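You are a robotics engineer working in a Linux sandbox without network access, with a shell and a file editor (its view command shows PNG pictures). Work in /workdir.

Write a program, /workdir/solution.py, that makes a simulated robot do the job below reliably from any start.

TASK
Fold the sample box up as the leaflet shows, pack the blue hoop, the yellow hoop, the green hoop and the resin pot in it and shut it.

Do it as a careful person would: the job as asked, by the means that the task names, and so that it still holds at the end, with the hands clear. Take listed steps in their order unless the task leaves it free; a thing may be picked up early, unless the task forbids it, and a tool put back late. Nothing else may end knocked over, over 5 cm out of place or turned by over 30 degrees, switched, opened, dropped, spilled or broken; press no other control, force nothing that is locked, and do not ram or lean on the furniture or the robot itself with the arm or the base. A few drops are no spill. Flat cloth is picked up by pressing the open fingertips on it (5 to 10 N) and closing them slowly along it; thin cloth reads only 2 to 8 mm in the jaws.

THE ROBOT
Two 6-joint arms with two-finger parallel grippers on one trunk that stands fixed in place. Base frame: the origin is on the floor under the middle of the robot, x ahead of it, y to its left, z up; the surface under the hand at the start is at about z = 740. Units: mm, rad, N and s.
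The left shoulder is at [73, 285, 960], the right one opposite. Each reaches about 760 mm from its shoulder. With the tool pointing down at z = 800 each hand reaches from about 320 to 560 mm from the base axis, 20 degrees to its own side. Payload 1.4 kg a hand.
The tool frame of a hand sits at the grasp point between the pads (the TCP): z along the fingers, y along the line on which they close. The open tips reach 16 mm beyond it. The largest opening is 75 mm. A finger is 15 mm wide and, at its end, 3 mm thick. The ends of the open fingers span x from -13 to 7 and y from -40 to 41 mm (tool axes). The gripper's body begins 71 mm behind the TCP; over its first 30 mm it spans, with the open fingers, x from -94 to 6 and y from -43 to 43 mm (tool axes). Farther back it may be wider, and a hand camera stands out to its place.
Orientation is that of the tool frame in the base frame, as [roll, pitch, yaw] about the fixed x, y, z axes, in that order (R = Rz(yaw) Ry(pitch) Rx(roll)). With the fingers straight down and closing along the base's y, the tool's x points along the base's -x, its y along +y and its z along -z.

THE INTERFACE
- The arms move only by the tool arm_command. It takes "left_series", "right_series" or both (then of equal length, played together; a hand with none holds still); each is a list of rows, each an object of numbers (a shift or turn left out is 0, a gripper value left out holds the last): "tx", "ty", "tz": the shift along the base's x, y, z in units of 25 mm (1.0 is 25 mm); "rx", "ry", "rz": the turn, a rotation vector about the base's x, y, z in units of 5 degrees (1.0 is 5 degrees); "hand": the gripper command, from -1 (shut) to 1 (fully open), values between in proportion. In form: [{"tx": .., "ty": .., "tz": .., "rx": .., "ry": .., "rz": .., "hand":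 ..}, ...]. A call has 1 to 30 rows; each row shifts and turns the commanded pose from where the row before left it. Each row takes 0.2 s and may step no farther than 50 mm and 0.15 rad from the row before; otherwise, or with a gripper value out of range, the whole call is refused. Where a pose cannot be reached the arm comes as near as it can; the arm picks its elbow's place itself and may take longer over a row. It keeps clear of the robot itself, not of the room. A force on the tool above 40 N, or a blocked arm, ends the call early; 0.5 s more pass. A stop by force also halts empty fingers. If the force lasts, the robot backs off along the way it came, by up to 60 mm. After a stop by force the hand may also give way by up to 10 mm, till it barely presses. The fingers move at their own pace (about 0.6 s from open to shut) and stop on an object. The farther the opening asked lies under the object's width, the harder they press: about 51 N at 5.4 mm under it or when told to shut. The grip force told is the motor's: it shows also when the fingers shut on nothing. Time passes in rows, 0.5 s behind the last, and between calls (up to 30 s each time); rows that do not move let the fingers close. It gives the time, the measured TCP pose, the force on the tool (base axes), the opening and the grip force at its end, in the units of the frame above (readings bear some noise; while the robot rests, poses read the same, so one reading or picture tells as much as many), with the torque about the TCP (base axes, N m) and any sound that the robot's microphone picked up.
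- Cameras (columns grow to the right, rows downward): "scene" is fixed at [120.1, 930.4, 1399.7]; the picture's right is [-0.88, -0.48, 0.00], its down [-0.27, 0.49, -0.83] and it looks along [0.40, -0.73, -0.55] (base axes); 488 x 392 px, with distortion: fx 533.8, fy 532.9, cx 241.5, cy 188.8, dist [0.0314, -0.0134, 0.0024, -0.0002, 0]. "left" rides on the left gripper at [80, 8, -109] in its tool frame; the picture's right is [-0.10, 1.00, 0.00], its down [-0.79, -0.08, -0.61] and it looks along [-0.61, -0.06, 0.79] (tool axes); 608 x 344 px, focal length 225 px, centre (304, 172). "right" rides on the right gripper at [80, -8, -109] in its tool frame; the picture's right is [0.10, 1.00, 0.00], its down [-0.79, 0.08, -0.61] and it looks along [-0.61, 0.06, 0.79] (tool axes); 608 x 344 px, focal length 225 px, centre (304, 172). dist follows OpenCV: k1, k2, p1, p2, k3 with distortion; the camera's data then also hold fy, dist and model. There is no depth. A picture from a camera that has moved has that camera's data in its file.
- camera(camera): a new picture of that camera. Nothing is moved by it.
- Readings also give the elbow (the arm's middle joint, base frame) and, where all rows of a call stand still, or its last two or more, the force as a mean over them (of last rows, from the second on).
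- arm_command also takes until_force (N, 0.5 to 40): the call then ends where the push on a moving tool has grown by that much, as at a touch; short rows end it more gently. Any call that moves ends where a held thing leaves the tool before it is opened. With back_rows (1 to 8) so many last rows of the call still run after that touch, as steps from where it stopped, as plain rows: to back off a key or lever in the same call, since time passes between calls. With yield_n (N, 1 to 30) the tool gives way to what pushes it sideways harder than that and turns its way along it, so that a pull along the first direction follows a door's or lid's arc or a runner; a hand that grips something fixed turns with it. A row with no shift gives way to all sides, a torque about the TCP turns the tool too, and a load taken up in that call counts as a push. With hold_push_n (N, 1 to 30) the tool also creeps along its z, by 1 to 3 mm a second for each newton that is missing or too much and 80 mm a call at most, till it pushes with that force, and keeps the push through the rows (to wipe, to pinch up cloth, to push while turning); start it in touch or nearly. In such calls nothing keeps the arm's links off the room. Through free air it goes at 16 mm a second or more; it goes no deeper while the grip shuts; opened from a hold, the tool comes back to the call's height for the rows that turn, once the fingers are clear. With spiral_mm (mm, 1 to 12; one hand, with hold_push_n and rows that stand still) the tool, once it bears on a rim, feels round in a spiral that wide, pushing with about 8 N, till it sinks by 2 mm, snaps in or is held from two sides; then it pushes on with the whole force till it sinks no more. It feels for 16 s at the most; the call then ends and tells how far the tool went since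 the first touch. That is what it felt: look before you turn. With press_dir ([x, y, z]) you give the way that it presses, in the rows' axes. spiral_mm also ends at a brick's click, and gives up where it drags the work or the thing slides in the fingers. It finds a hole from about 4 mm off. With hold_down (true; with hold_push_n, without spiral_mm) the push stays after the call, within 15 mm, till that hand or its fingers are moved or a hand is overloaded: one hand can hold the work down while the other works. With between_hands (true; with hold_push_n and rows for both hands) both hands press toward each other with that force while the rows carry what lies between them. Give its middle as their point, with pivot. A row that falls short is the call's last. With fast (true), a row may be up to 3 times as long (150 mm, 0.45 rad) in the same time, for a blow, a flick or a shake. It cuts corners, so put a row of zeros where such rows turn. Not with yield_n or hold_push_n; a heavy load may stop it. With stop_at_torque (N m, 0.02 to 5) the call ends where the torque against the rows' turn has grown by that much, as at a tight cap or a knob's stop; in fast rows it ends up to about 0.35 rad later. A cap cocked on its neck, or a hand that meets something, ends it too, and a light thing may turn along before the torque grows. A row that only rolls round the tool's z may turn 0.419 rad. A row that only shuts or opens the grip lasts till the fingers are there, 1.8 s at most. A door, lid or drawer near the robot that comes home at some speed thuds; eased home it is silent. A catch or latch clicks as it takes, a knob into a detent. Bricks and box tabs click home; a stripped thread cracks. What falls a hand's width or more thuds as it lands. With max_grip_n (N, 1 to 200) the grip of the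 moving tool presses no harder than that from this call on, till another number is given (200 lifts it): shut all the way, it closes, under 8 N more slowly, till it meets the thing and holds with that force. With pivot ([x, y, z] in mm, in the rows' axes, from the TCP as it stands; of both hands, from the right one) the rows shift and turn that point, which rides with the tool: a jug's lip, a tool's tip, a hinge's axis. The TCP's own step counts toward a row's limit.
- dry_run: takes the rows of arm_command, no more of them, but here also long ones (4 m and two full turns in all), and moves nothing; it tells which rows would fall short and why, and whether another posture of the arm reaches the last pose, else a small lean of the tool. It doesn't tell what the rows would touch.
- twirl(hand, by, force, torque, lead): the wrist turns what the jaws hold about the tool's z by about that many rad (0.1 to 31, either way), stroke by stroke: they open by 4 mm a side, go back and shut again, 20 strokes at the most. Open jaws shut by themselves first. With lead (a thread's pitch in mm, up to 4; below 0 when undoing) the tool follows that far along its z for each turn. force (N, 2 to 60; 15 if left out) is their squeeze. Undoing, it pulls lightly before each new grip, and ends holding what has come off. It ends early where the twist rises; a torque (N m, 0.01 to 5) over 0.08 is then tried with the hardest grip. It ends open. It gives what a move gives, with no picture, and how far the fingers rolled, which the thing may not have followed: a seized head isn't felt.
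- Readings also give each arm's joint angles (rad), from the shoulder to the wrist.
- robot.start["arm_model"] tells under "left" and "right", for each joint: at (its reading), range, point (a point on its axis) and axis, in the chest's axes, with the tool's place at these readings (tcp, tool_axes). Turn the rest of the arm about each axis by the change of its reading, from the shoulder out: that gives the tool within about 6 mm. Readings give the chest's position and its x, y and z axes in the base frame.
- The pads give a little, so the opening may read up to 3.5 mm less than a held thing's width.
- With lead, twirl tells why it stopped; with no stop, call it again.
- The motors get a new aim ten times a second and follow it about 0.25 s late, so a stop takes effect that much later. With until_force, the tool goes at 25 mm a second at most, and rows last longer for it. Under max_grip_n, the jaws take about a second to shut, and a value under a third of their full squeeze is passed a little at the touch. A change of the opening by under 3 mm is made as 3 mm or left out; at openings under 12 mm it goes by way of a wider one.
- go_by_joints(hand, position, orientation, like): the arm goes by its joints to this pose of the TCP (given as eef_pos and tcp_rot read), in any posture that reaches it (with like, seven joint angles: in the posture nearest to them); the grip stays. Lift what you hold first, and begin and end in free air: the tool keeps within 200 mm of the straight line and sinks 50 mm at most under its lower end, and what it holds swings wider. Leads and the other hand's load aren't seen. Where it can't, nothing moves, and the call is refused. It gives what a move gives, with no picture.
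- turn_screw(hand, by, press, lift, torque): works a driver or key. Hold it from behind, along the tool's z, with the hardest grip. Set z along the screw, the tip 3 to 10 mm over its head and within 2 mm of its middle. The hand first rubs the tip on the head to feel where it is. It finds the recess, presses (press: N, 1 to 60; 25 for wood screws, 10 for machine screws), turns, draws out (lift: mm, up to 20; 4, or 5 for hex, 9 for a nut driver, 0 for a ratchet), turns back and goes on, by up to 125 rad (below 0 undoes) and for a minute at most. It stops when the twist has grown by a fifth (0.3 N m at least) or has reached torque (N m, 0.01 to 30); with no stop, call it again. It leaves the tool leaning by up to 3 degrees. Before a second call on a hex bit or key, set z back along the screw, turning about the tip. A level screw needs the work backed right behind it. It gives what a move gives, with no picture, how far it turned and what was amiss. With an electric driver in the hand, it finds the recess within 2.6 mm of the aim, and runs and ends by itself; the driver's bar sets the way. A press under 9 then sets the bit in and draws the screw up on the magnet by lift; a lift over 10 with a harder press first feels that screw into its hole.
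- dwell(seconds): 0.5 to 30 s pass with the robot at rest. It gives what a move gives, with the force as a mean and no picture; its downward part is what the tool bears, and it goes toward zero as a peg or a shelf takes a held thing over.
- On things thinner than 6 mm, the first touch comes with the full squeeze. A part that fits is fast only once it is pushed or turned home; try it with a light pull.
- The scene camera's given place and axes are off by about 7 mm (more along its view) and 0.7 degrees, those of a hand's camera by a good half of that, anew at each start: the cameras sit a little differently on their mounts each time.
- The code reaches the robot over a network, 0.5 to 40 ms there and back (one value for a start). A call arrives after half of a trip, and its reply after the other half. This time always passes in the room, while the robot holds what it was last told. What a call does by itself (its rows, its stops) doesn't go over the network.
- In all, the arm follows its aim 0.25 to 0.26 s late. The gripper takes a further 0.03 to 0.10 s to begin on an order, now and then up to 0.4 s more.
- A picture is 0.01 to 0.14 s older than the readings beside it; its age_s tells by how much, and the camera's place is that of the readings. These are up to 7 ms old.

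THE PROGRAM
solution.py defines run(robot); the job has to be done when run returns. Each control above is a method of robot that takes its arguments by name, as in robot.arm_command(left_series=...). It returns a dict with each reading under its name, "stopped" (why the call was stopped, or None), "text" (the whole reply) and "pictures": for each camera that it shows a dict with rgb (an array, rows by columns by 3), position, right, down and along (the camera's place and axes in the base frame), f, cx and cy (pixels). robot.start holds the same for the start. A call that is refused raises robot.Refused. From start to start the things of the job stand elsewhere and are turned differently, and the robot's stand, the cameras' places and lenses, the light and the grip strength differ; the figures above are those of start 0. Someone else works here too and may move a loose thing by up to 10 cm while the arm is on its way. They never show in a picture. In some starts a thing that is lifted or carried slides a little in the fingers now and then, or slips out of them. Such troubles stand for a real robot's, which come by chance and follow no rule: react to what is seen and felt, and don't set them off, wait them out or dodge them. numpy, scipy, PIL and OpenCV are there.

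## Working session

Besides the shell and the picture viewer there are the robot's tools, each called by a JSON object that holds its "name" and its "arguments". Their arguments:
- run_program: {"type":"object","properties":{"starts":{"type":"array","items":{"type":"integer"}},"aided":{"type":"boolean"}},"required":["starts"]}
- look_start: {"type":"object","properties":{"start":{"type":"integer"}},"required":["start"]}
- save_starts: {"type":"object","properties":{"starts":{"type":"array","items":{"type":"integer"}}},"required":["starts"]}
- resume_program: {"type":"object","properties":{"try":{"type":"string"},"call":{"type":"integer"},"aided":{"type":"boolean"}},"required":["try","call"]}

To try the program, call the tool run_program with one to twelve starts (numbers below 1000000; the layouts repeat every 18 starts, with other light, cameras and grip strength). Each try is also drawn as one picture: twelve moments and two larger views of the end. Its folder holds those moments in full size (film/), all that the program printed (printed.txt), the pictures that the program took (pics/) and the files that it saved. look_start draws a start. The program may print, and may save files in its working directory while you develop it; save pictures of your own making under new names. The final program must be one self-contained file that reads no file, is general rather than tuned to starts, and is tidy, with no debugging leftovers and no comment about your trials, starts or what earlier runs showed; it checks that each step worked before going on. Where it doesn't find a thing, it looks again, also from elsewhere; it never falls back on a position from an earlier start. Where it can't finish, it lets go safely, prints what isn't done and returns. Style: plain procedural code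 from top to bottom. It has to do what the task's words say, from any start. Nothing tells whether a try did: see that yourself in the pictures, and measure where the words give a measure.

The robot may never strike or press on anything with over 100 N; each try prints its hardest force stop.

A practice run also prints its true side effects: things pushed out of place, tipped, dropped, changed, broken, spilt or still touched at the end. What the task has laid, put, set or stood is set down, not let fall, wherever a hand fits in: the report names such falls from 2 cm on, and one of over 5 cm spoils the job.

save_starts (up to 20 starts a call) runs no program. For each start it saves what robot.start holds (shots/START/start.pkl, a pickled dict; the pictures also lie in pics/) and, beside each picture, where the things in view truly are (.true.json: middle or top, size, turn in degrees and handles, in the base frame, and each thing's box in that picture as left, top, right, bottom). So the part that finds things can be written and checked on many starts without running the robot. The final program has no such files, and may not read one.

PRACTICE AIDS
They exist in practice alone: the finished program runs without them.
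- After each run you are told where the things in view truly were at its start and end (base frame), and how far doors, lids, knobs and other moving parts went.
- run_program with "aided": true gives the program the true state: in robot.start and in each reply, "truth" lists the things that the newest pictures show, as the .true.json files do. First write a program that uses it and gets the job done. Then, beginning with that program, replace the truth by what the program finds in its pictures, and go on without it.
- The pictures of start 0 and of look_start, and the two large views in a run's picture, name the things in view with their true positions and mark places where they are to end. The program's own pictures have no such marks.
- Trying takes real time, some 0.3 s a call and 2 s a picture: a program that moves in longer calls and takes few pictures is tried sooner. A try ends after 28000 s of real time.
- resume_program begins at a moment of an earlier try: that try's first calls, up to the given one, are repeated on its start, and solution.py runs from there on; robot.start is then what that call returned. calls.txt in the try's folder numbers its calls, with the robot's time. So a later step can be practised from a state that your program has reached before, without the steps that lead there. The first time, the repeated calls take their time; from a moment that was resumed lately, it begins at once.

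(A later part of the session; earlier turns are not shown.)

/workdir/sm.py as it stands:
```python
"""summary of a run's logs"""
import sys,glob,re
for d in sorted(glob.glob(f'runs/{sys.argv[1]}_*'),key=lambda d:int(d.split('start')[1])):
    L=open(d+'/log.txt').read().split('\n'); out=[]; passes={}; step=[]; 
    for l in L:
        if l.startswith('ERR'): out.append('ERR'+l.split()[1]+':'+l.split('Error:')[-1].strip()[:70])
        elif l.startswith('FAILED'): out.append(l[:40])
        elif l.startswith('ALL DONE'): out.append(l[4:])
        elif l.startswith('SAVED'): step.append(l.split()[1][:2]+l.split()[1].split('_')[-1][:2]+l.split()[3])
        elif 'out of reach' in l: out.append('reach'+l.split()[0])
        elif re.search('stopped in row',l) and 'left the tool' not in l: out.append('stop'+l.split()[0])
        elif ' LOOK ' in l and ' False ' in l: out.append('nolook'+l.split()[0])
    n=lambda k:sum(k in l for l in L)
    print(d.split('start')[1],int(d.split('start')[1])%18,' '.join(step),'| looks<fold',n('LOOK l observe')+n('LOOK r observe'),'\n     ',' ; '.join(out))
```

```bash
cd /workdir; cat src/p3.py src/p4.py
```

```text
# ---------------------------------------------------------------- folding a flat panel up

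def rest_angle(angle):
    """The angle to which a crease springs back after a fold to this one."""
    return .583 * (angle - 14.6)


def panel_length(name):
    _, crease, out, corners = PANELS[name]
    return ((corners - crease) @ out).max() + (panel_length('inner wall') if name == 'wall top' else 0)


def compass_pose(name, stance, inset, opening, roll, press=0, height=0):
    """The waypoint with the inner fingertip inset from a panel's crease and the hand rolled inward about it."""
    (_, crease, out, _), (side, slant, offset) = PANELS[name], stance
    inner = crease - out * inset + np.cross(UP, out) * offset + UP * (CARD / 2 + height + 2 * sin(max(roll, 0)))
    axes = axes_of(side * ray(out, roll), ray(out, roll - 90)) @ spin(-V * slant)
    tip = inner + ray(out, roll) * opening / 2 - axes[:, 0] * 4 * np.sign(slant)
    return tip, axes, np.r_[-UP * press, np.cross(inner - tip, -UP * press) * np.interp(roll, (-2, 4), (.3, 1))]


def compass_arc(length, inset, start, goal, most=38):
    """Rows of (panel's angle, hand's roll, opening) in which the outer finger takes a panel toward the goal."""
    rows, roll, half = [], np.interp(start, (40, 55), (-2.6, 3)), CARD / 2
    for angle in np.arange(start, max(start + 5, goal) + .1):
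        x, z = inset + length * cos(angle), length * sin(angle) - half
        if not rows:
            depth = z * cos(roll) - x * sin(roll)
        sticking = (np.arctan2(z, x) - np.arcsin(min(1, depth / np.hypot(x, z)))) / DEG
        on_face = np.arctan2(.68 * length * sin(angle) - half * cos(angle) - half,
                             inset + .68 * length * cos(angle) + half * sin(angle)) / DEG
        if sticking > most and angle - most < 55:
            break
        if rows and angle < 100:
            roll = min(most, max(roll, sticking, min(roll + 2, angle - 60)))
        elif rows:
            roll = min(most, np.clip(on_face, roll - 1, roll + 1))
        edge = x * cos(roll) + z * sin(roll)
        if edge < 3:
            break
        rows.append((angle, roll, edge + half * sin(angle - roll) if angle < 90 + roll else
                     (inset * sin(angle) + half * (1 + cos(angle))) / sin(angle - roll)))
    return vec(*rows)


def compass_plan(name, goal):
    """The inset and the arc of the next pass over a panel."""
    length, start = panel_length(name), max(0, state['angles'][name])
    inset = min(length + 6, 67 - length * cos(start)) if start > 10 else 7
    return inset, compass_arc(length, inset, start, min(goal, 82 if start < 30 else 132 if inset < length - 9 else 180))


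def compass_pass(hand, name, stance, inset, arc):
    """Presses the inner fingertip on the card while the outer finger folds the panel, and lets it spring back."""
    def pose(opening, roll, press=0):
        return compass_pose(name, stance, inset, opening, roll, press, height)

    def bite(angle, roll):
        return np.interp(angle - roll, (50, 65), (1, 0))

    (start, roll, opening), height, slack = arc[0], 0, 0
    rest = max(start, rest_angle(arc[-1, 0]))
    wide = min(75, opening + 9)
    tip, axes, _ = pose(wide, roll)
    travel(hand, tip - axes[:, 2] * 55, axes, wide)
    height = touch(hand, tip, axes)
    expect({name: start if height > 6 else rest})
    if height > 6:
        return let_go(hand)
    go(hand, [pose(wide, roll, 13)])
    if start < 45:
        go(hand, [pose(opening + 2, roll, 13)], opening=25, max_grip_n=10)
        slack = grip(hand, 25, 10) - opening
    pace = np.maximum(abs(np.diff(arc[:, 1])) / np.where(arc[1:, 1] < 3, 1.2, 3.5), abs(np.diff(arc[:, 2])) / 3.1)
    pace = np.r_[0, np.cumsum(pace)]
    rows = vec(*[np.interp(np.linspace(0, pace[-1], int(pace[-1]) + 2), pace, column) for column in arc.T]).T
    for part in np.array_split(rows, min(len(rows), max(3, len(rows) // 6))):
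        way = [(*pose(opening + slack * bite(angle, roll), roll, 19), opening + (slack - 3) * bite(angle, roll))
               for angle, roll, opening in part]
        go(hand, way, step=9, max_grip_n=10 if part[0, 0] - part[0, 1] < 55 else 22)
        if bite(*part[-1, :2]) == 1:
            slack = opening_of(hand) - part[-1, 2]
    back = [(opening + slack * bite(angle, roll), roll) for angle, roll, opening in rows[::-1] if angle > rest + 3]
    go(hand, [(*pose(opening, roll, 12), opening) for opening, roll in back], step=9, max_grip_n=200)
    wide = min(75, back[-1][0] + 8)
    tip, axes, push = pose(wide, back[-1][1], 6)
    go(hand, [(tip, axes, push, wide), (tip - axes[:, 2] * 5, axes), (tip - axes[:, 2] * 50, axes)], step=12,
       settle=True)


def fold(name, goal, enough):
    """Folds a panel in passes as far as the goal, until it stays at an angle that is enough."""
    def trial(*stance):
        return [compass_pose(name, stance, *pose) for pose in
                ((7, 65, -2.5), (20, 55, 38), (45, 25, 38), (70, 55, 25, 0, 40), (7, 65, 0, 0, 72), (70, 75, 5, 0, 145))]

    offsets = (0,) if name == 'wall top' or 'wing' in name else (-30, 0, 30)
    if state['angles'][name] >= enough:
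        return
    _, hand, stance, _ = choose(HANDS, [(1, -1), range(-15, 36, 5), offsets], trial,
                                lambda side, slant, offset: abs(slant - 14) * .4 + abs(offset) * .2, opening=70)
    park(OTHER[hand])
    for _ in range(9):
        hover(hand, *compass_pose(name, stance, 70, 75, 5)[:2], 75, 150)
        observe(hand)
        if state['angles'][name] >= enough:
            return
        compass_pass(hand, name, stance, *compass_plan(name, goal))
    raise RuntimeError(f'the {name} does not stay up')


def raise_sides():
    for side in HANDS:
        fold(side + ' side', 132, 58)


def raise_wings_and_flap():
    for name, goal, enough in (('left lid wing', 176, 89), ('right lid wing', 176, 89), ('lid flap', 110, 47)):
        fold(name, goal, enough)
        bring_lid_within_reach(2.2)


# ---------------------------------------------------------------- sliding the box

def rim_points():
    poses = panel_poses(state['angles'])
    return np.vstack([poses[name][0] + points @ poses[name][1].T for name, (points, _) in RIMS.items()])


def route(*places):
    """Places (x, y, yaw) in small steps from where the box is through the given ones."""
    stops = [box_pose()]
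    for place in places:
        stops += list(np.linspace(stops[-1], place, 2 + int((abs(place - stops[-1]) / (25, 25, 10)).max()))[1:])
    return stops


def board_gap(place, points):
    """How far these points of the box are from the board with the box at this place."""
    x, y, yaw = state['board']
    local = (vec(place[0] - x, place[1] - y, 0) + points @ spin(UP * place[2]).T) @ spin(UP * yaw)
    beyond = (abs(local) - BOARD)[:, :2]
    return (np.linalg.norm(np.maximum(beyond, 0), axis=1) + np.minimum(beyond.max(1), 0)).min()


def clear_route(nearest, *places):
    """The route through places (x, yaw), at the least y from the nearest on that keeps the box off the board."""
    points = rim_points()
    room = min(18, board_gap(box_pose(), points) - 1)
    for y in range(nearest, 300, 5):
        stops = route(*[vec(x, y, yaw) for x, yaw in places])
        if min(board_gap(stop, points) for stop in stops) >= room and board_gap(stops[-1], points) >= 18:
            return stops
    raise RuntimeError('there is no room to slide the box')


def carry(stops):
    """Pinches a side wall and slides the box along a route."""
    def pinch_way(side, u, flip, slant):
        tip, axes = vec(u, side * (86.5 + splay), 29), spin(V * slant) @ axes_of(V * flip)
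        way = [(shift + turn @ tip, turn @ axes) for shift, turn in moves]
        return [(tip + UP * 50, axes), *way, (way[-1][0] + UP * 50, way[-1][1])]

    splay = 20 * max(0, cos(min(state['angles'][side + ' side'] for side in HANDS)))
    moves = [(to_box(vec(x, y, TABLE), DOWN)[0], spin(UP * (yaw - stops[0][2]))) for x, y, yaw in stops]
    _, hand, _, way = choose(HANDS, [(1, -1), (-25, 0, 25), (1, -1), range(-30, 31, 10)], pinch_way,
                             lambda side, u, flip, slant: abs(slant) * .3 + abs(u) * .1, opening=36)
    park(OTHER[hand])
    hover(hand, *way[0], 40 + splay)
    go(hand, way[1:2], step=15)
    grip(hand, 0, 15)
    go(hand, way[2:-1], step=20, turn=7, settle=True)
    grip(hand, 36 + splay)
    go(hand, way[-1:])
    set_box(*stops[-1])
    view_from_above(hand, U * 30, 330)
    observe(hand)


def slide_box(nearest, *places, slack=1):
    """Brings the box to the last of the places (x, yaw), by way of the others while it has yet to turn."""
    for _ in range(4):
        stops = clear_route(nearest, *(places if abs(box_pose()[2] - places[-1][1]) > 25 else places[-1:]))
        if (abs(stops[-1] - stops[0]) < vec(12, 20, 5) * slack).all():
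            return
        carry(stops)
    raise RuntimeError('the box could not be brought within reach')


def bring_front_within_reach():
    slide_box(70, (max(400, state['first x'] - 65), -8))


def bring_lid_within_reach(slack=1):
    near = max(280, state['first x'] - 70)
    slide_box(-20, (near, 10), (near, 70), (max(365, state['first x'] - 80), 90), slack=slack)


# ---------------------------------------------------------------- holding

def pressing_pose(hand, spots, costs, avoid):
    """The cost and the pose with which the shut fingers best press down on one of the spots."""
    costs = costs + .5 * (90 - lean(ATTITUDES[:, 2] @ STIFF_LINE))
    some = np.argsort(costs)[:5000:2]
    tips, axes = np.repeat(spots, len(some), 0), np.tile(ATTITUDES[some], (len(spots), 1, 1))
    cost, index = cheapest(hand, tips[:, None] + vec(ZERO, UP * 30), axes[:, None], np.tile(costs[some], len(spots)),
                           avoid, margin=.2, room=36)
    return cost, (tips[index] + UP * overhang(axes[index], -UP), axes[index])


def holding_pose(hand, spots, avoid, swept=()):
    """The same for holding the box down, clear of its walls and of the points through which they swing."""
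    walls = [(*to_base(point, DOWN)[0], -8) for point in (*rim_points()[::2], *swept) if point[2] > 30]
    return pressing_pose(hand, spots, 0, obstacles(avoid, *walls))


def press(hand, tip, axes, force, height=75):
    """Sets the shut fingers on a spot and leaves them pressing there."""
    hover(hand, tip, axes, 0, height)
    touch(hand, tip, axes)
    go(hand, [(*aim_of(hand), -UP * force)])


def hold_box(plan, spots, swept=()):
    """Picks the hand for a piece of work, brings it over its first pose and holds the box with the other.

    For a hand, the plan gives the cost, poses that it passes, and details, which are returned with the hand.
    """
    choices = []
    for hand in HANDS:
        cost, poses, details = plan(hand)
        poses = [(poses[0][0] * (1, 1, 0) + UP * 75, poses[0][1]), *poses]
        if cost < 500:
            more, hold = holding_pose(OTHER[hand], spots, room_taken(hand, poses, 56), swept)
            choices.append((cost + more, hand, poses[0], details, hold))
    cost, hand, first, details, hold = min(choices, key=lambda choice: choice[0], default=[np.inf] * 5)
    if cost > 500:
        raise RuntimeError('the box is out of reach')
    park(OTHER[hand])
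    hover(hand, *first, 50)
    press(OTHER[hand], *hold, 18)
    return hand, details


def release_and_look(hand, target):
    let_go(OTHER[hand])
    view_from_above(hand, target, 290)
    observe(hand)


# ---------------------------------------------------------------- the sides

def overbend_way(side, start, goal, flip, slant):
    """The way in which the shut fingers push a side wall over and down, inward."""
    way, out = [], V * side
    for angle in (start - 15, *np.linspace(start, goal, 14)):
        roll, inward = np.interp(angle, (70, 135), (-32, 0)), ray(out, angle + 90)
        axes = axes_of(flip * ray(out, roll), ray(out, roll - 90)) @ spin(-V * slant)
        tip = out * 86.5 + UP * CARD / 2 + 38 * ray(out, angle) - inward * (CARD / 2 + overhang(axes, inward))
        way.append((tip, axes, inward * np.interp(angle, (start, 135, 150), (0, 3, 18))))
    return [(way[0][0] - way[0][1][:, 2] * 45, way[0][1])] + way


def plan_overbend(hand, *aim):
    cost, _, _, way = choose([hand], [(1, -1), range(-15, 36, 5)], lambda *stance: overbend_way(*aim, *stance),
                             lambda flip, slant: abs(slant - 10) * .4)
    return cost, way[::3], way


def set_sides_upright():
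    """Bends each side so far over that it springs back to upright."""
    for side, sign in SIDE.items():
        name, ears, goals = side + ' side', [f'{side} {end} ear' for end in ('front', 'back')], [161, 163, 165]
        while state['angles'][name] < 78:
            if not goals:
                raise RuntimeError(f'the {name} does not stay upright')
            fold(name, 132, 55)
            aim = sign, state['angles'][name], goals.pop(0)
            hand, way = hold_box(lambda hand: plan_overbend(hand, *aim),
                                 [vec(u, -sign * v, CARD) for u in (-35, 0, 35) for v in (0, 25, 50)])
            expect({name: 85, **dict.fromkeys(ears, -36)})
            go(hand, way[:2], step=15, settle=True, opening=0)
            for part in (way[2:11], way[11:]):
                go(hand, part, step=5)
            if where(hand)[0][2] < way[-1][0][2] - 9:
                let_go(hand)
            else:
                go(hand, [point[:2] for point in way[-2::-1]], step=9)
            release_and_look(hand, V * sign * 40)


# ---------------------------------------------------------------- the ears

def ear_frame(side, end, angle):
    """With a side at this angle: its ear's foot, and the ways up its crease, on along the side and inward."""
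    return vec(end * 65.7, side * 86.5, CARD / 2), ray(V * side, angle), U * end, ray(V * side, angle + 90)


def twist_way(side, end, start, flip, slant, stop):
    """The way in which an ear, pinched by its faces, is turned inward with its side held upright."""
    way = []
    for angle in np.linspace(start, stop, 9):
        foot, up, flat, inward = ear_frame(side, end, np.interp(angle, (-5, 20), (90, 84)))
        out = flat * cos(angle) + inward * sin(angle)
        axes = spin(np.cross(out, up) * slant) @ axes_of(flip * np.cross(up, out), -up)
        way.append((foot + 22 * up + out * (38 + .3 * slant + 5 * axes[:, 0] @ out), axes))
    return way


def sweep_point(side, end, flip, slant, angle, opening, clear=0):
    """The waypoint with one open finger on the back of an ear and the other inside the side wall."""
    wall = 91 if clear < 0 else np.interp(angle, (20, 60, 120, 165), (84, 78, 80, 91))
    foot, up, flat, inward = ear_frame(side, end, wall)
    axes = spin(np.cross(U, up) * slant) @ axes_of(flip * inward, -up)
    blade = vec(*[(x, y * flip, -back) for back in (0, 15 / cos(slant)) for x in (-4.5 - .95 * back, 4)
                  for y in (-1, 1 + .2 * back)]) @ axes.T
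    blade -= np.outer(blade @ up, up)
    out, normal = flat * cos(angle) + inward * sin(angle), inward * cos(angle) - flat * sin(angle)
    weights = np.exp(blade @ (normal - .5 * out * (angle < 45)) / 2)
    contact = weights @ blade / weights.sum()
    tip = foot + 30 * up + 38 * out - contact - normal * (CARD / 2 + clear + ((blade - contact) @ normal).max())
    push = normal * angle / 50 if angle <= 120 else -flat * 3 * sin(angle)
    return tip - inward * (opening / 2 + 1), axes, push * (clear == 0), opening


def plan_ear(hand, start, side, end):
    def trial(*stance):
        way = [sweep_point(side, end, *stance, *step) for step in ((0, 56), (90, 56), (170, 12), (70, 44, -.1))]
        way.append((vec(way[2][0][0] * .7, side * 58, 31), way[0][1]))
        return way + [(way[0][0] + UP * 45, way[0][1])]

    twisting, _, _, twist = choose([hand], [(start, start + 13), (1, -1), range(-20, 31, 5), (45, 60, 75, 90)],
                                   lambda *options: twist_way(side, end, *options),
                                   lambda first, flip, slant, stop: abs(slant) * .3 + (first - stop + 130) * .4,
                                   opening=56)
    sweeping, _, stance, sweep = choose([hand], [(1, -1), range(-10, 36, 5)], trial,
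                                        lambda flip, slant: abs(slant - (24 if end < 0 else 10)) * .5, opening=56)
    if start > 8:
        return sweeping, sweep, (None, stance)
    return twisting + sweeping, twist[::2] + sweep + [(twist[-4][0] + UP * 55, twist[-4][1])], (twist, stance)


def twist_ear(hand, way):
    tip, axes = way[0]
    go(hand, [(tip - axes[:, 2] * 42, axes), (tip, axes)], step=15, settle=True, opening=56)
    grip(hand, 0, 25)
    go(hand, way[1:] + way[-2:-5:-1], step=6)
    grip(hand, 40)
    go(hand, [(way[-4][0] + UP * 55, way[-4][1])])


def sweep_ear(hand, side, *stance):
    stance = side, *stance
    tip, axes = sweep_point(*stance, 0, 56, 3)[:2]
    hover(hand, tip - axes[:, 2] * 40, axes, 56)
    go(hand, [(tip - axes[:, 2] * 35, axes), (tip, axes)], step=15, settle=True)
    go(hand, [sweep_point(*stance, angle, 56) for angle in range(15, 106, 15)], step=6)
    go(hand, [sweep_point(*stance, *step) for step in ((120, 45), (135, 36), (150, 27), (165, 17), (172, 12))], step=4)
    way = [sweep_point(*stance, *step, -.1) for step in ((150, 25), (135, 33), (120, 39), (100, 44), (70, 44))]
    go(hand, way, step=6)
    middle = way[0][0] * (.5, 0, 1)
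    go(hand, [(way[-1][0] + UP * 30, axes), (middle + V * side * 76 + UP * 30, axes), (middle + V * side * 76, axes)], step=15)
    go(hand, [(middle + V * side * v, axes) for v in (58, 72)], step=3)
    go(hand, [(middle + V * side * 72 + UP * 45, axes)], step=15)


def fold_ears(enough=72):
    for (side, sign), (end, way) in itertools.product(SIDE.items(), (('back', 1), ('front', -1))):
        name, tries = f'{side} {end} ear', 0
        while state['angles'][name] < enough:
            tries += 1
            if tries > 4:
                raise RuntimeError(f'the {name} does not stay folded')
            spots = [vec(-way * u, -sign * v, CARD) for u in (0, 35, 93) for v in (-15, 20, 50)
                     if u < 60 or not state['locked']]
            hand, (twist, stance) = hold_box(lambda hand: plan_ear(hand, state['angles'][name], sign, way), spots)
            expect({name: 86})
            if twist:
                twist_ear(hand, twist)
            sweep_ear(hand, sign, way, *stance)
            release_and_look(hand, vec(way * 50, sign * 30, 0))


def square_back_ears():
    fold_ears(80)
```

```bash
cd /workdir; cat src/p5.py src/p6.py src/p7.py src/p9.py
```

```text
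# ---------------------------------------------------------------- the front wall

def across(flip, slant, tilt):
    """Tool axes that close along u, with the fingers slanted toward v and then tilted toward u."""
    return spin(-V * tilt) @ spin(U * slant) @ axes_of(U * flip)


def inner_wall_point(front, total, reach):
    """A point of the inner wall, which stands at the total angle while the front wall is at its own."""
    return (vec(-69.1, 0, CARD / 2) + 47.9 * ray(-U, front) + 6.8 * ray(-U, min(total - 8, front + 75))
            + reach * ray(-U, total))


def roll_way(start, end):
    """The way in which one finger lifts the inner wall and the front wall, and both close over them.

    The hand is so slanted that its body lies on the wall's crest when the fingertips are near the floor.
    """
    def edge(front, total, clear=0):
        point = inner_wall_point(front, total, 50.5) + V * 50 * end
        return point + depth * axes[:, 2] - U * (overhang(axes, U) + .2 * depth + 1 + clear)

    axes = across(end, 22 * end, 24)
    depth = min(19, (56.5 * sin(start) - overhang(axes, -UP) - 2) / -axes[2, 2])
    way = [(edge(0, start, 10) - axes[:, 2] * 15, axes, ZERO, 0), (edge(0, start, 10), axes, ZERO, 0)]
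    way += [(edge(np.interp(total, (start, 68, 80), (0, 10, 19)), total), axes, U * 2, 0)
            for total in np.linspace(start, 80, 8)]
    for front, total, tilt, opening in (
            (34, 95, 24, 20), (49, 110, 24, 40), (64, 125, 22, 55), (78, 140, 20, 55), (87, 153, 20, 55),
            (89, 168, 20, 55), (90, 185, 15, 48), (90, 198, 10, 41), (90, 214, 3, 36), (90, 230, -4, 31),
            (90, 245, -10, 26)):
        axes, normal = across(end, 22 * end, tilt), ray(-U, total + 90)
        finger = inner_wall_point(front, total, 33) + V * 57 * end
        finger -= normal * (CARD / 2 + overhang(axes, normal) - abs(axes[:, 1] @ normal))
        way.append((finger - end * axes[:, 1] * (opening / 2 + 1), axes, normal * np.interp(total, (140, 185), (1.5, 7)),
                    opening))
    for tilt, depth, opening in ((-7, 25, 19), (-3, 26, 14), (1, 27, 10)):
        tip = vec(-70.5, 57 * end, 49) + spin(-V * tilt) @ vec(opening / 2, 0, -depth)
        way.append((tip, across(end, 22 * end, tilt), -UP * (opening - 10) / 3, opening))
    return way


def plan_roll(hand):
    start = min(45, sum(state['angles'][name] for name in FRONT))
    cost, _, _, way = choose([hand], [(1, -1)], lambda end: roll_way(start, end), lambda end: 0, opening=50)
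    return cost, way[::2], way


def bear_down(hand, force):
    """Lowers the hand in small steps until it bears on the box with this force or the tabs click."""
    for _ in range(16):
        missing = force - state['reply'][hand + '_wrist_force'][2]
        if missing < 1 or state['locked']:
            return
        tip, axes = aim_of(hand)
        go(hand, [(tip - UP * np.clip(missing / 5, 1, 4), axes)])


def seat_tabs(hand):
    """With the rolled wall between the fingers, holds its tabs over their slots and presses the crest down."""
    tip, axes = aim_of(hand)
    for opening, force in ((10, 28), (10, 30), (9, 30), (11, 30)):
        grip(hand, opening)
        bear_down(hand, force)
        grip(hand, 13)
        bear_down(hand, force + 3)
        go(hand, [(tip, axes)], step=5)
        if state['locked']:
            return


def roll_front_wall():
    """Raises the front wall, rolls it over the ears and locks its tabs in the floor."""
    swept = [inner_wall_point(90, total, 52) + V * v for total in range(120, 211, 15) for v in range(-84, 85, 12)]
    place = max(440, state['first x'] - 55), -20
    for _ in range(3):
        slide_box(70, place)
        fold('wall top', 75, 22)
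        slide_box(70, place)
        hand, way = hold_box(plan_roll, [vec(u, v, CARD) for u in (20, 40) for v in (-45, -22, 0, 22, 45)], swept)
        expect(dict(zip(FRONT, (44, 40, 55))))
        go(hand, way[:1], settle=True, opening=0)
        go(hand, way[1:2], settle=True)
        for part in (way[2:10], way[10:15], way[15:21], way[21:]):
            go(hand, part, step=5, max_grip_n=15)
        seat_tabs(hand)
        grip(hand, 30 if state['locked'] else 70)
        rise(hand, 110)
        release_and_look(hand, -U * 30)
        if state['angles']['front wall'] > 80:
            return note_lock()
    raise RuntimeError('the front wall does not lock')


# ---------------------------------------------------------------- packing

THINGS = {'blue hoop': 40, 'yellow hoop': 32, 'green hoop': 32, 'resin pot': 40}
COLOURS = {'blue hoop': ((205, .3, .15), (240, 1, 9)), 'yellow hoop': ((39, .42, .15), (65, 1, 9)),
           'green hoop': ((110, .24, .15), (175, 1, 9))}
SPOTS = [vec(-11, 48, 0), vec(-11, -48, 0), vec(36, 36, 0), vec(36, -36, 0)]


def top_view(view, centre, reach):
    """The picture laid on the level plane through a point, at a pixel for a millimetre, with rows along u."""
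    steps = np.arange(-reach, reach + 1.)
    points = centre + np.stack(np.meshgrid(steps, steps, [0], indexing='ij'), -1)[:, :, 0]
    pixels = project(view, to_box(*view['pose']), points).astype(np.float32)
    return cv2.remap(view['rgb'].astype(np.float32), pixels, None, cv2.INTER_LINEAR)


def find_hoop(view, name, around, reach):
    """The middle of the largest patch of a hoop's colour and size, or None."""
    mask = cv2.inRange(cv2.cvtColor(top_view(view, around + UP * 17, reach), cv2.COLOR_RGB2HSV), *COLOURS[name])
    mask = cv2.morphologyEx(mask, cv2.MORPH_CLOSE, np.ones((7, 7)))
    contours = cv2.findContours(mask, cv2.RETR_EXTERNAL, cv2.CHAIN_APPROX_SIMPLE)[0]
    patches = [cv2.moments(cv2.convexHull(contour)) for contour in contours]
    patches = [patch for patch in patches if .35 < patch['m00'] / THINGS[name] ** 2 < 2]
    if not patches:
        return None
    patch = max(patches, key=lambda patch: patch['m00'])
    return around + vec(patch['m01'] / patch['m00'] - reach, patch['m10'] / patch['m00'] - reach, 0)


def find_pot(view, around, reach):
    """The middle of the evenly white disc that best shows a rim all round and a label, or None."""
    white = cv2.GaussianBlur(top_view(view, around + UP * 29, reach).min(2), (0, 0), .6)
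    inner, outer = (vec(*[np.roll(white, (round(radius * cos(way)), round(radius * sin(way))), (0, 1))
                          for way in range(0, 360, 15)])[:, 24:-24, 24:-24] for radius in (16, 23))
    label = cv2.blur(cv2.morphologyEx(white, cv2.MORPH_BLACKHAT, np.ones((11, 11))), (19, 19))[24:-24, 24:-24]
    rim = np.sort(np.minimum(inner - outer, .3), 0)[2:8].mean(0)
    score = (rim + np.minimum(2 * label, .08)) * (inner.min(0) > np.maximum(.45, .6 * inner.max(0)))
    state['support'] = 0, score.max()
    if score.max() < .09:
        return None
    peak = np.unravel_index(cv2.GaussianBlur(score, (0, 0), 1.5).argmax(), score.shape)
    return around + vec(peak[0] + 24 - reach, peak[1] + 24 - reach, 0)


def spot_things(around, reach):
    """Takes a picture with the right hand and notes where the things near a point are; gives their names."""
    view = take('right')
    places = {name: find_hoop(view, name, around, reach) for name in COLOURS}
    places['resin pot'] = find_pot(view, around, reach)
    places = {name: place for name, place in places.items() if place is not None}
    state['things'].update(places)
    return list(places)


def search_thing(name):
    """Looks for a thing where it was last seen, then over the board, the box and the table round them."""
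    board = to_box(vec(*state['board'][:2], TABLE), DOWN)[0]
    for around, distance in ((state['things'].get(name, board), 300), (board, 380), (ZERO, 300), (board / 2, 380),
                             (board + V * 130, 380), (board - V * 130, 380), (board - U * 130, 380)):
        view_from_above('right', around, distance)
        if name in spot_things(around, distance // 2):
            return
    raise RuntimeError(f'the {name} was not found')


def is_packed(name):
    """Whether a thing lies in the box, clear of where the lid's wings and flap come down."""
    place, radius = state['things'].get(name, -U * 200), THINGS[name] / 2
    return -42 < place[0] - radius and place[0] + radius < 66 and abs(place[1]) + radius < 77


def grasp_pose(place, heading, slant):
    """The pose with the fingertips on the table on both sides of a round thing."""
    axes = spin(UP * heading) @ spin(V * slant) @ DOWN
    return (place + axes @ vec(2, 0, 9)) * (1, 1, 0) + UP * overhang(axes, -UP), axes


def plan_packing(name):
    """The poses in which a thing is best taken and set down on a free spot, upright and clear of all else."""
    def trial(heading, final_heading, slant):
        poses = grasp_pose(state['things'][name], heading, slant), grasp_pose(spot, final_heading, slant)
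        return [(tip + UP * height, axes) for tip, axes in poses for height in (6, 66)]

    others = {other: place for other, place in state['things'].items() if other != name}
    spot = max(SPOTS, key=lambda spot: min([40] + [np.linalg.norm(spot - place) for place in others.values()]))
    spheres = [(*to_base(place + UP * 12, DOWN)[0], THINGS[other] / 2) for other, place in others.items()]
    spheres += [(*to_base(point, DOWN)[0], 0) for point in rim_points()[::2] if point[2] > 25]
    spheres += list(room_taken('left', [aim_of('left')], 75))
    cost, _, (heading, final_heading, slant), _ = choose(
        ['right'], [range(0, 360, 20), range(0, 360, 15), range(-40, 41, 10)], trial,
        lambda heading, final_heading, slant: abs(slant) * .5, avoid=obstacles(*spheres), opening=THINGS[name] + 18)
    if cost > 500:
        raise RuntimeError(f'the {name} is out of reach')
    return (heading, slant), spot, grasp_pose(spot, final_heading, slant)


def pick_up(name, stance):
    """Takes a thing, if a last look from above shows it still there; gives the opening with which it is held."""
    planned = state['things'][name]
    hover('right', *grasp_pose(planned, *stance), 75, 66)
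    if name not in spot_things(planned, 60) or np.linalg.norm(state['things'][name] - planned) > 12:
        return 0
    tip, axes = grasp_pose(state['things'][name], *stance)
    go('right', [(tip + UP * 36, axes)], step=15, settle=True, opening=THINGS[name] + 22)
    go('right', [(tip - UP * 6, axes)], step=4, until_force=3)
    tip, axes = where('right')[0], aim_of('right')[1]
    go('right', [(tip + UP * 3, axes)])
    width = grip('right', 0, 9) if tip[2] < 17 else 0
    if width < 14:
        grip('right', THINGS[name] + 22)
    go('right', [(vec(tip[0], tip[1], 66), axes)], step=12)
    return width


def set_down(tip, axes):
    """Carries what the right hand holds into the box and lets go of it on the floor, unless it slips out before."""
    travel('right', tip + UP * 64, axes)
    if opening_of('right') > 14:
        touch('right', tip + UP * 7, axes)
        grip('right', opening_of('right') + 14)
        let_go('right', 80)


def pack():
    """Packs the things one by one, and looks after each whether it lies in the box."""
    view_from_above('right', U * 20, 300)
    observe('right')
    for _ in range(14):
        loose = [name for name in THINGS if not is_packed(name)]
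        if not loose:
            return
        search_thing(loose[0])
        if is_packed(loose[0]):
            continue
        stance, spot, final = plan_packing(loose[0])
        if pick_up(loose[0], stance) > 14:
            set_down(*final)
            view_from_above('right', ZERO, 260)
            observe('right')
            seen = spot_things(ZERO, 110)
            state['things'] = {name: place for name, place in state['things'].items()
                               if name in seen or not is_packed(name)}
    raise RuntimeError('not all things are in the box')


# ---------------------------------------------------------------- shutting

def lid_point(angle, reach, inward=0):
    """A point of the lid, which has come up by the angle together with the back wall."""
    wall = np.interp(angle, (0, 65, 104), (0, 50, 90))
    return vec(69, 0, CARD / 2) + 48.4 * ray(U, wall) + reach * ray(U, angle) + inward * ray(U, angle + 90)


def lifting_way(flip, slant, top):
    """The way in which the lid is lifted by its pinched flap."""
    flap = state['angles']['lid flap']
    return [(lid_point(angle, 128) + 18 * ray(U, angle + flap), across(flip, slant, angle + flap - 90))
            for angle in np.linspace(0, top, 6)]


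def lid_push(flip, slant, v, angle, clear=0):
    """The waypoint in which the shut fingers push the lid over: at first by its edge, then by its face."""
    axes, inward = across(flip, slant, np.interp(angle, (20, 110, 180), (-32, -26, -20))), ray(U, angle + 90)
    if angle < 75:
        edge = lid_point(angle, 128, -CARD / 2) + V * v
        return edge + 20 * axes[:, 2] + U * (overhang(axes, -U) + 5 + clear), axes
    reach = np.interp(angle, (95, 150), (104, 75))
    return lid_point(angle, reach, -CARD / 2 - overhang(axes, inward) - clear) + V * v, axes


def flap_push(flip, slant, v, angle, flap, clear=0):
    """The waypoint with the lower of two open fingers on the flap's face and the upper one over the lid."""
    axes, inward = across(flip, slant, 45), ray(U, angle + flap + 90)
    finger = lid_point(angle, 128) + 23 * ray(U, angle + flap) - inward * (CARD / 2 + clear) + V * v
    return finger + axes[:, 1] * flip * 15, axes, ray(U, angle - 180) * max(0, flap - 54) * .045


def lid_angle():
    return state['angles']['back wall'] + state['angles']['lid']


def plan_shutting():
    """The stances of the right hand at the flap and of the left one behind the lid."""
    def front_way(*stance):
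        return [flap_push(*stance, *step) for step in ((150, 54, 10), (156, 112), (169, 106))]

    _, _, front, way = choose(['right'], [(1, -1), range(-30, 31, 10), (-25, 0, 25)], front_way,
                              lambda flip, slant, v: abs(slant) * .3 + abs(v) * .2, opening=29)
    _, _, behind, _ = choose(['left'], [(1, -1), range(-30, 31, 10), (-30, 0, 30)],
                             lambda *stance: [lid_push(*stance, angle) for angle in (12, 47, 80, 120, 152, 180)],
                             lambda flip, slant, v: abs(slant) * .3 + abs(v) * .1,
                             avoid=obstacles(room_taken('right', way, 29)))
    return front, behind


def get_behind_lid(behind, angle):
    tip, axes = lid_push(*behind, angle, 25)
    travel('left', vec(tip[0] + 20, tip[1], max(130, tip[2] + 40)), axes, 0)
    go('left', [(tip, axes)], settle=True)


def lift_lid():
    """With the floor held down, lifts the flat lid by its flap and bends it up from behind."""
    behind = plan_shutting()[1]
    swing = [lid_push(*behind, angle) for angle in (12, 30, 47, 65, 80, 95, 110)]
    way = choose(['left'], [(1, -1), range(-20, 21, 10), (60, 70, 80)], lifting_way,
                 lambda flip, slant, top: abs(slant) * .3 + 80 - top, opening=30)[3]
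    things = [(*to_base(place + UP * 10, DOWN)[0], THINGS[name] / 2 - 15) for name, place in state['things'].items()]
    hold = holding_pose('right', [vec(u, v, CARD) for u in (-25, -10, 5) for v in (-8, 8)],
                        np.vstack([room_taken('left', way + swing, 30), *things]),
                        [lid_point(110, 128) + ray(U, 166) * 39 + V * v for v in range(-75, 76, 15)])[1]
    tip, axes = way[0]
    hover('left', tip - axes[:, 2] * 50, axes, 30, 90)
    press('right', *hold, 14, 90)
    observe('left')
    expect({'back wall': 44, 'lid': 6})
    go('left', [(tip - axes[:, 2] * 45, axes), (tip, axes)], step=15, settle=True)
    grip('left', 0, 10)
    go('left', way[1:] + way[4:1:-1], step=15)
    tip, axes = aim_of('left')
    go('left', [(tip, axes, ZERO, 30), (tip, axes), (tip - axes[:, 2] * 50, axes)], max_grip_n=200)
    get_behind_lid(behind, 12)
    go('left', swing + swing[-2:2:-1] + [lid_push(*behind, 47, 45)], step=12)
    let_go('right', 90)


def tuck_flap(front, behind):
    """Bends the flap in behind the front wall, with the left hand as a stop at the back wall, and lowers the lid."""
    tip, slanted, _ = flap_push(*front, 150, 54, 10)
    go('right', [(where('right')[0] + UP * 5, slanted), (vec(-105, tip[1], 75), slanted),
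                 (tip - U * 40, slanted, ZERO, 29)], step=10, max_grip_n=200)
    on_lid, axes = lid_push(*behind, 152)
    go('left', [(on_lid, axes)], step=8)
    go('right', [(tip, slanted)], step=10, settle=True)
    go('right', [flap_push(*front, *step) for step in ((152, 59), (156, 62))], step=6)
    stop = vec(68.4 + overhang(axes, -U), on_lid[1], 42)
    go('left', [(on_lid + UP * 8, axes), (vec(92, stop[1], 75), axes), (stop + U * 14, axes)])
    go('left', [(stop, axes)], step=4)
    for steps in ([(156, flap) for flap in (70, 80, 90, 100, 112)], ((160, 110), (163, 109), (166, 108), (169, 106))):
        way = [flap_push(*front, *step) for step in steps]
        drive({'left': [(stop, axes, -point[2]) for point in way], 'right': way}, step=12)
    drive({'left': [(stop + U * 14, axes)], 'right': [way[-1][:2]]}, step=4)
    go('left', [(vec(92, stop[1], 85), axes), lid_push(*behind, 168, 20)])
    go('left', [lid_push(*behind, 168)], step=6)
    go('right', [(way[-1][0] - slanted[:, 2] * back, slanted) for back in (15, 70)], step=10)
    go('left', [lid_push(*behind, angle) for angle in (174, 181)], step=4, until_force=12)


def close_lid():
    """With the front wall held down, swings the lid over the box; then tucks its flap in."""
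    front, behind = plan_shutting()
    hover('right', vec(-56, front[2], 0), across(*front[:2], 45), 0, 90)
    get_behind_lid(behind, 47)
    press('right', vec(-56, front[2], 49), across(*front[:2], 45), 14, 90)
    expect({'back wall': 90, 'lid': 90})
    go('left', [lid_push(*behind, angle) for angle in (47, 65, 80, 95, 110, 125, 135, 145)], step=12)
    tuck_flap(front, behind)
    go('left', [lid_push(*behind, angle, 12) for angle in (178, 150, 120, 95, 65)], step=15)
    travel('left', *viewpoint(['left'], UP * 30, 330, unit(-U - UP))[1:], 75)
    if not look('left'):
        expect({'back wall': 50, 'lid': 45})


def shut_lid():
    for _ in range(6):
        if state['doubtful'] or 30 < lid_angle() < 174:
            view_from_above('right', -U * 30, 380)
            observe('right')
        if lid_angle() >= 174:
            return
        if lid_angle() < 30:
            lift_lid()
        else:
            close_lid()
    raise RuntimeError('the lid does not stay shut')


# ---------------------------------------------------------------- the job

STEPS = {find_blank: 'finding the blank', find_board: 'finding the things', raise_sides: 'raising the sides',
         bring_front_within_reach: 'bringing the front within reach', set_sides_upright: 'setting the sides upright',
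         fold_ears: 'folding the ears in', roll_front_wall: 'locking the front wall',
         bring_lid_within_reach: 'bringing the lid within reach', square_back_ears: 'squaring the back ears',
         raise_wings_and_flap: "raising the lid's wings and flap", pack: 'packing', shut_lid: 'shutting the lid'}


def begin(robot):
    state.update(robot=robot, reply=robot.start, locked={}, white={}, angles=dict(FLAT), doubtful=[], things={},
                 errors={hand: np.zeros(15) for hand in HANDS})
    set_box(400, 100, 0)
    for hand in HANDS:
        restart(hand)


def attempt(step, tries=3):
    """Does a step; where it goes wrong, lets go, looks anew and tries again. Gives what is amiss, or None."""
    for number in range(tries):
        try:
            if number:
                withdraw()
            if number and step not in (find_blank, withdraw):
                view_from_above('left', U * 30, 380)
                observe('left')
            return step()
        except (RuntimeError, state['robot'].Refused) as error:
            problem = str(error)
    return problem


def run(robot):
    begin(robot)
    left_to_do = list(STEPS.values())
    for step in STEPS:
        problem = attempt(step)
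        if problem:
            print(f'Not done: {", ".join(left_to_do)}; {problem}.')
            break
        left_to_do.pop(0)
    attempt(withdraw)
```

```bash
cd /workdir; python sm.py 096; cat lg.sh lgs.sh; cat hooks.py; ls runs | tail -20; ls runs/096_start0 | head -50
```

```text
0 0 fibl40 fibo44 rasi128 brre137 seup168 foea266 | looks<fold 30 
      ERR573:the front wall does not lock ; ERR824:the front wall does not lock ; reach838 ; reach839 ; reach840 ; reach841 ; reach842 ; reach854 ; stop855 ; ERR856:the arm was held up (stopped in row 1 (left hand): the force on the to ; FAILED roll_front_wall the arm was held 
1 1 fibl42 fibo46 rasi144 brre152 seup183 foea280 rowa405 brre414 sqea414 rafl601 papa673 shli715 | looks<fold 50 
      stop545 ; ERR545:the arm was held up (stopped in row 6 (left hand): the force on the to ; DONE bw=87 fw=90 iw=99 lbe=90 lfe=90 lw=94 ls=89 l=92 lf=87 rbe=89 rfe=90 rw=90 rs=89 wt=80
2 2 fibl40 fibo44 | looks<fold 35 
      ERR165:the right side does not stay up ; ERR223:the right side does not stay up ; ERR281:the right side does not stay up ; FAILED raise_sides the right side does n
3 3 fibl41 fibo45 rasi143 brre151 seup182 foea279 rowa426 brre443 sqea443 rafl606 papa678 | looks<fold 66 
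      nolook720 ; nolook723 ; nolook725 ; nolook727 ; nolook729 ; ERR729:the box was lost from sight ; nolook732 ; nolook734 ; nolook739 ; nolook741 ; nolook743 ; nolook745 ; ERR745:the box was lost from sight ; nolook748 ; nolook750 ; nolook752 ; nolook754 ; FAILED shut_lid the box was lost from si
4 4 fibl39 fibo43 rasi161 brre169 seup200 foea297 rowa388 brre398 sqea398 rafl595 papa667 shli709 | looks<fold 50 
      DONE bw=87 fw=89 iw=96 lbe=89 lfe=90 lw=95 ls=89 l=94 lf=86 rbe=89 rfe=90 rw=93 rs=90 wt=83
7 7 fibl41 fibo45 rasi143 brre151 seup182 foea279 rowa406 brre423 sqea423 rafl645 papa719 | looks<fold 75 
      nolook743 ; nolook747 ; stop750 ; ERR750:the arm was held up (stopped in row 21 (left hand): the force on the t ; nolook780 ; stop785 ; ERR785:the arm was held up (stopped in row 24 (left hand): the force on the t ; nolook816 ; nolook860 ; nolook886 ; stop891 ; ERR891:the arm was held up (stopped in row 24 (left hand): the force on the t ; FAILED shut_lid the arm was held up (sto
8 8 fibl41 fibo45 rasi156 brre164 seup195 | looks<fold 17 
      reach246 ; reach247 ; reach248 ; ERR248:the arm was held up (out of reach) ; reach255 ; reach256 ; reach257 ; ERR257:the arm was held up (out of reach) ; reach264 ; reach265 ; reach266 ; ERR266:the arm was held up (out of reach) ; FAILED fold_ears the arm was held up (ou
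9 9 fibl41 fibo45 rasi130 brre138 seup182 foea280 rowa382 brre399 sqea399 rafl562 papa634 shli676 | looks<fold 49 
      DONE bw=88 fw=90 iw=98 lbe=90 lfe=90 lw=94 ls=90 l=94 lf=86 rbe=89 rfe=90 rw=92 rs=90 wt=81
10 10 fibl41 fibo45 rasi143 brre151 seup182 foea279 rowa405 brre422 sqea422 rafl622 papa694 shli736 | looks<fold 51 
      DONE bw=88 fw=89 iw=97 lbe=89 lfe=90 lw=93 ls=90 l=95 lf=85 rbe=89 rfe=90 rw=91 rs=90 wt=82
11 11 fibl41 fibo45 rasi169 brre177 seup208 foea305 rowa400 brre410 sqea410 rafl574 papa647 | looks<fold 63 
      reach397 ; nolook689 ; nolook692 ; nolook694 ; nolook696 ; nolook698 ; ERR698:the box was lost from sight ; nolook701 ; nolook703 ; nolook708 ; nolook710 ; nolook712 ; nolook714 ; ERR714:the box was lost from sight ; nolook717 ; nolook719 ; nolook721 ; nolook723 ; FAILED shut_lid the box was lost from si
13 13 fibl39 fibo43 rasi141 brre157 seup188 foea285 | looks<fold 39 
      stop353 ; ERR354:the arm was held up (stopped in row 4 (left hand): the force on the to ; nolook539 ; reach561 ; reach562 ; reach563 ; reach564 ; reach565 ; reach566 ; reach567 ; reach568 ; reach659 ; reach660 ; reach661 ; reach662 ; reach663 ; reach664 ; reach665 ; ERR736:the front wall does not lock ; reach750 ; reach751 ; reach752 ; reach753 ; reach754 ; reach755 ; reach756 ; reach757 ; reach824 ; reach825 ; reach826 ; ERR826:the arm was held up (out of reach) ; FAILED roll_front_wall the arm was held 
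14 14 fibl41 fibo45 rasi130 brre138 seup169 foea267 rowa370 brre387 sqea387 rafl599 papa676 shli718 | looks<fold 51 
      DONE bw=87 fw=90 iw=97 lbe=89 lfe=90 lw=95 ls=89 l=93 lf=86 rbe=90 rfe=90 rw=95 rs=89 wt=82
#!/bin/bash
# lg.sh RUN from to
awk -v a=$2 -v b=$3 '{n=$1+0; if(n>0)c=n; if(c>=a&&c<=b)print}' $(ls -d /workdir/runs/$1* | head -1)/log.txt | sed -E 's/<[a-z_]+:[0-9]+//; s/ (l|r)be=(8[0-9]|9[0-3])//g; s/ +/ /g; s/\[ /[/g; s/\. / /g; s/\.\]/]/g' | cut -c1-${4:-200}
#!/bin/bash
# like lg.sh, for the locked tray
./lg.sh $1 $2 $3 300 | sed -E 's/fw=(89|90) iw=[0-9]+ //; s/ (l|r)fe=(89|9[01])//g; s/ wt=[0-9]+ tab\([^)]*\)//; s/ (l|r)s=(8[89]|9[012])//g' | cut -c1-${4:-190}
"""dev only: logging, dumps, checkpoints"""
import sys,pickle,inspect,time,traceback,numpy as np,shutil
import box as b
np.set_printoptions(precision=1,suppress=True,linewidth=220)
H={'n':0,'truth':{},'G':None,'verbose':False}; LOG=open('log.txt','w'); shutil.copy('/workdir/box.py','box_used.py')
def short(n): return ''.join(w[0] for w in n.replace('lid wing','wing').split())
def true_angles(): return {n:t['now'] for n,t in H['truth'].items() if 'now' in t}
def true_pose():
    t=H['truth'].get('sample box')
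    if not t: return None
    p=np.r_[t['centre'][:2],t['yaw']+90]
    if H['G'] is not None: e,t0=H['G']; p=np.r_[e[:2]+b.spin(b.UP*(e[2]-t0[2]))[:2,:2]@(p[:2]-t0[:2]),p[2]+e[2]-t0[2]]
    return p
def angs(): return ' '.join(f"{short(n)}={a:.{1 if H.get('fine') and 'side' in n else 0}f}" for n,a in sorted(true_angles().items()) if abs(a)>.5)
def tab():
    a=true_angles(); f,w,i=[a.get(n,0) for n in ('front wall','wall top','inner wall')]
    p=np.array([-69.1,0,1.4])+47.9*b.ray(-b.U,f)+6.8*b.ray(-b.U,f+w)+49.3*b.ray(-b.U,f+w+i)
    return f'tab({p[0]:.1f},{p[2]:.1f})' if f+w+i>220 else ''
def log(*a,show=False):
    print(*a,file=LOG,flush=True)
    if a[0]=='FAILED': print(*a)
def caller():
    fs=[f for f in inspect.stack(0) if f.filename.endswith('box.py') or f.filename.endswith('solution.py')]
    fs=[f for f in fs if f.function not in ('command','drive','go','take')]
    return '<'.join(f'{f.function}:{f.lineno}' for f in fs[:2])
class Proxy:
    def __init__(s,r): s.r=r; s.start=r.start; s.Refused=r.Refused; s.note(r.start)
    def note(s,r):
        if 'truth' in r: H['truth'].update({t['name'].replace('sample box ',''):t for t in r['truth']})
    def __getattr__(s,name):
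        def f(**kw):
            r=getattr(s.r,name)(**kw); H['n']+=1
            if name=='dry_run': return r
            s.note(r)
            if name=='camera':
                H['pic']=r['pictures'][kw['camera']]; return r
            old=b.state['reply']; b.state['reply']=r; out=[H['n'],f"{r['clock']:.0f}s",caller()]
            for h in b.HANDS:
                if h+'_series' in kw and 'box' in b.state:
                    p,R=b.where(h); a,Q=b.aim_of(h)
                    out+=[h[0].upper(),len(kw[h+'_series']),a,'e',p-a,'F',(r[h+'_wrist_force']@b.state['box'][1]).round(0),f"o{r[h+'_opening']:.1f} g{r[h+'_grip_force']:.0f}"]
                elif 'box' in b.state and abs(b.state[h]['push']).max()>0: out+=[h[0],(r[h+'_wrist_force']@b.state['box'][1]).round(0)]
            txt=[l[:170] for l in r['text'].split('\n') if 'heard' in l or 'out of reach' in l]
            stop=r['stopped'] or ''; bad=stop and 'as was asked' not in stop
            log(*out,'|',angs(),tab(),*txt,stop[:90] if bad else '')
            b.state['reply']=old
            return r
        return f
def snapshot(): return {k:v for k,v in b.state.items() if k not in ('robot','reply')}
_look=b.look
def look(hand):
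    names=list(b.state['doubtful'])
    st=pickle.dumps(dict(snapshot(),reply={k:v for k,v in b.state['reply'].items() if k not in ('pictures','truth')})); ok=_look(hand); tp=true_pose(); ta=true_angles()
    pickle.dump(dict(state=st,hand=hand,names=names,pic=H['pic'],pose=tp,angles=ta,things=H['truth']),open(f"look{H['n']:03d}.pkl",'wb'))
    e=b.box_pose()-tp if tp is not None else 0
    log(H['n'],'LOOK',hand[0],caller(),ok,'%d %.2f'%b.state['support'],b.box_pose(),'err',e,*[f"{short(n)}={a:.0f}/{ta.get(n,0):.0f}" for n,a in b.state['angles'].items() if n in names or abs(a-ta.get(n,a))>4],show=not ok or abs(np.max(abs(e)))>3 or any(abs(b.state['angles'][n]-ta.get(n,0))>6 for n in names))
    if H.get('cheat'):
        b.state['angles'].update({n:(a if abs(a)>.5 else 0.) for n,a in ta.items() if n in b.PANELS and abs(a-b.state['angles'][n])>5})
        if not ok: b.set_box(*tp); b.state['doubtful']=[]
        return True
    return ok
b.look=look
_choose=b.choose
def choose(*a,**k):
    r=_choose(*a,**k); log('CHOOSE',caller(),f'{r[0]:.0f}',*r[1:3],show=False); return r
b.choose=choose
def save(name):
    pickle.dump((snapshot(),H['n'],H['G'],H['truth']),open(name+'.pkl','wb')); log('SAVED',name,'call',H['n'],time.strftime('%H:%M'),f"{b.state['reply']['clock']:.0f}s",b.box_pose(),angs() if name in ('set_sides_upright','fold_ears','roll_front_wall','pack') else '',show=True)
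def start(robot,saved=None,**opts):
    H.update(opts); b.begin(Proxy(robot))
    if saved:
        st,H['n'],H['G'],t=pickle.load(open('/workdir/runs/'+saved+'.pkl','rb')); b.state.update(st); H['truth']={**t,**H['truth']}
def steps(*names):
    for n in names:
        f=getattr(b,n)
        def g():
            try: f()
            except Exception: log('ERR',H['n'],traceback.format_exc(limit=-3)[35:].replace('/workdir/','').replace('\n',' ').replace('  ','').replace('^','').replace('~','')[-330:],show=True); raise
        if n=='find_blank': b.find_blank=g
        try: p=b.attempt(g,H.get('tries',3))
        except Exception: return False
        if p: log('FAILED',n,p,show=True); return False
        if n=='find_blank' and H['truth']:
            tp=true_pose(); H['G']=(b.box_pose(),tp); log('frame',b.box_pose()-tp,*b.state['errors'].values())
        save(n)
    return True
def rest(first=None):
    names=[f.__name__ for f in b.STEPS]
    if steps(*names[names.index(first) if first else 0:]): b.attempt(b.withdraw); log('ALL DONE',angs()); print('ALL DONE')
def which(robot,run,step):
    """the checkpoint of this run (any start) whose clock fits best"""
    import glob,os
    c=[]
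    for f in glob.glob(f'/workdir/runs/{run}*/{step}.pkl'):
        st=pickle.load(open(f,'rb'))[0]
        c.append((sum(np.linalg.norm(st[h]['command'][0]-robot.start[h+'_eef_pos']) for h in b.HANDS),f[len('/workdir/runs/'):-4]))
    print('resume',min(c)); assert min(c)[0]<70; return min(c)[1]
_spot=b.spot_things
def spot_things(around,reach):
    st=pickle.dumps(dict(snapshot(),reply={k:v for k,v in b.state['reply'].items() if k not in ('pictures','truth')})); r=_spot(around,reach)
    pickle.dump(dict(state=st,hand='right',pic=H['pic'],around=around,reach=reach,things=H['truth']),open(f"spot{H['n']:03d}.pkl",'wb'))
    log(H['n'],'SPOT',caller(),'%.2f'%b.state['support'][1],*[f"{n.split()[0]} {b.state['things'][n][:2]} e{b.to_base(b.state['things'][n],b.DOWN)[0][:2]-H['truth'][n]['centre'][:2] if n in H['truth'] else ''}" for n in r])
    return r
b.spot_things=spot_things
092_start0
093_start0
094_start1
094_start5
095_start16
095_start3
095_start6
095_start8
096_start0
096_start1
096_start10
096_start11
096_start13
096_start14
096_start2
096_start3
096_start4
096_start7
096_start8
096_start9
bring_front_within_reach.pkl
calls.txt
film
film.png
find_blank.pkl
find_board.pkl
fold_ears.pkl
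log.txt
look046.pkl
look059.pkl
look072.pkl
look086.pkl
look088.pkl
look101.pkl
look114.pkl
look128.pkl
look137.pkl
look152.pkl
look168.pkl
look193.pkl
look217.pkl
look242.pkl
look266.pkl
look275.pkl
look278.pkl
look291.pkl
look304.pkl
look317.pkl
look330.pkl
look339.pkl
look421.pkl
look486.pkl
look573.pkl
look576.pkl
look658.pkl
look744.pkl
look824.pkl
look827.pkl
pics
printed.txt
raise_sides.pkl
set_sides_upright.pkl
solution.py
```

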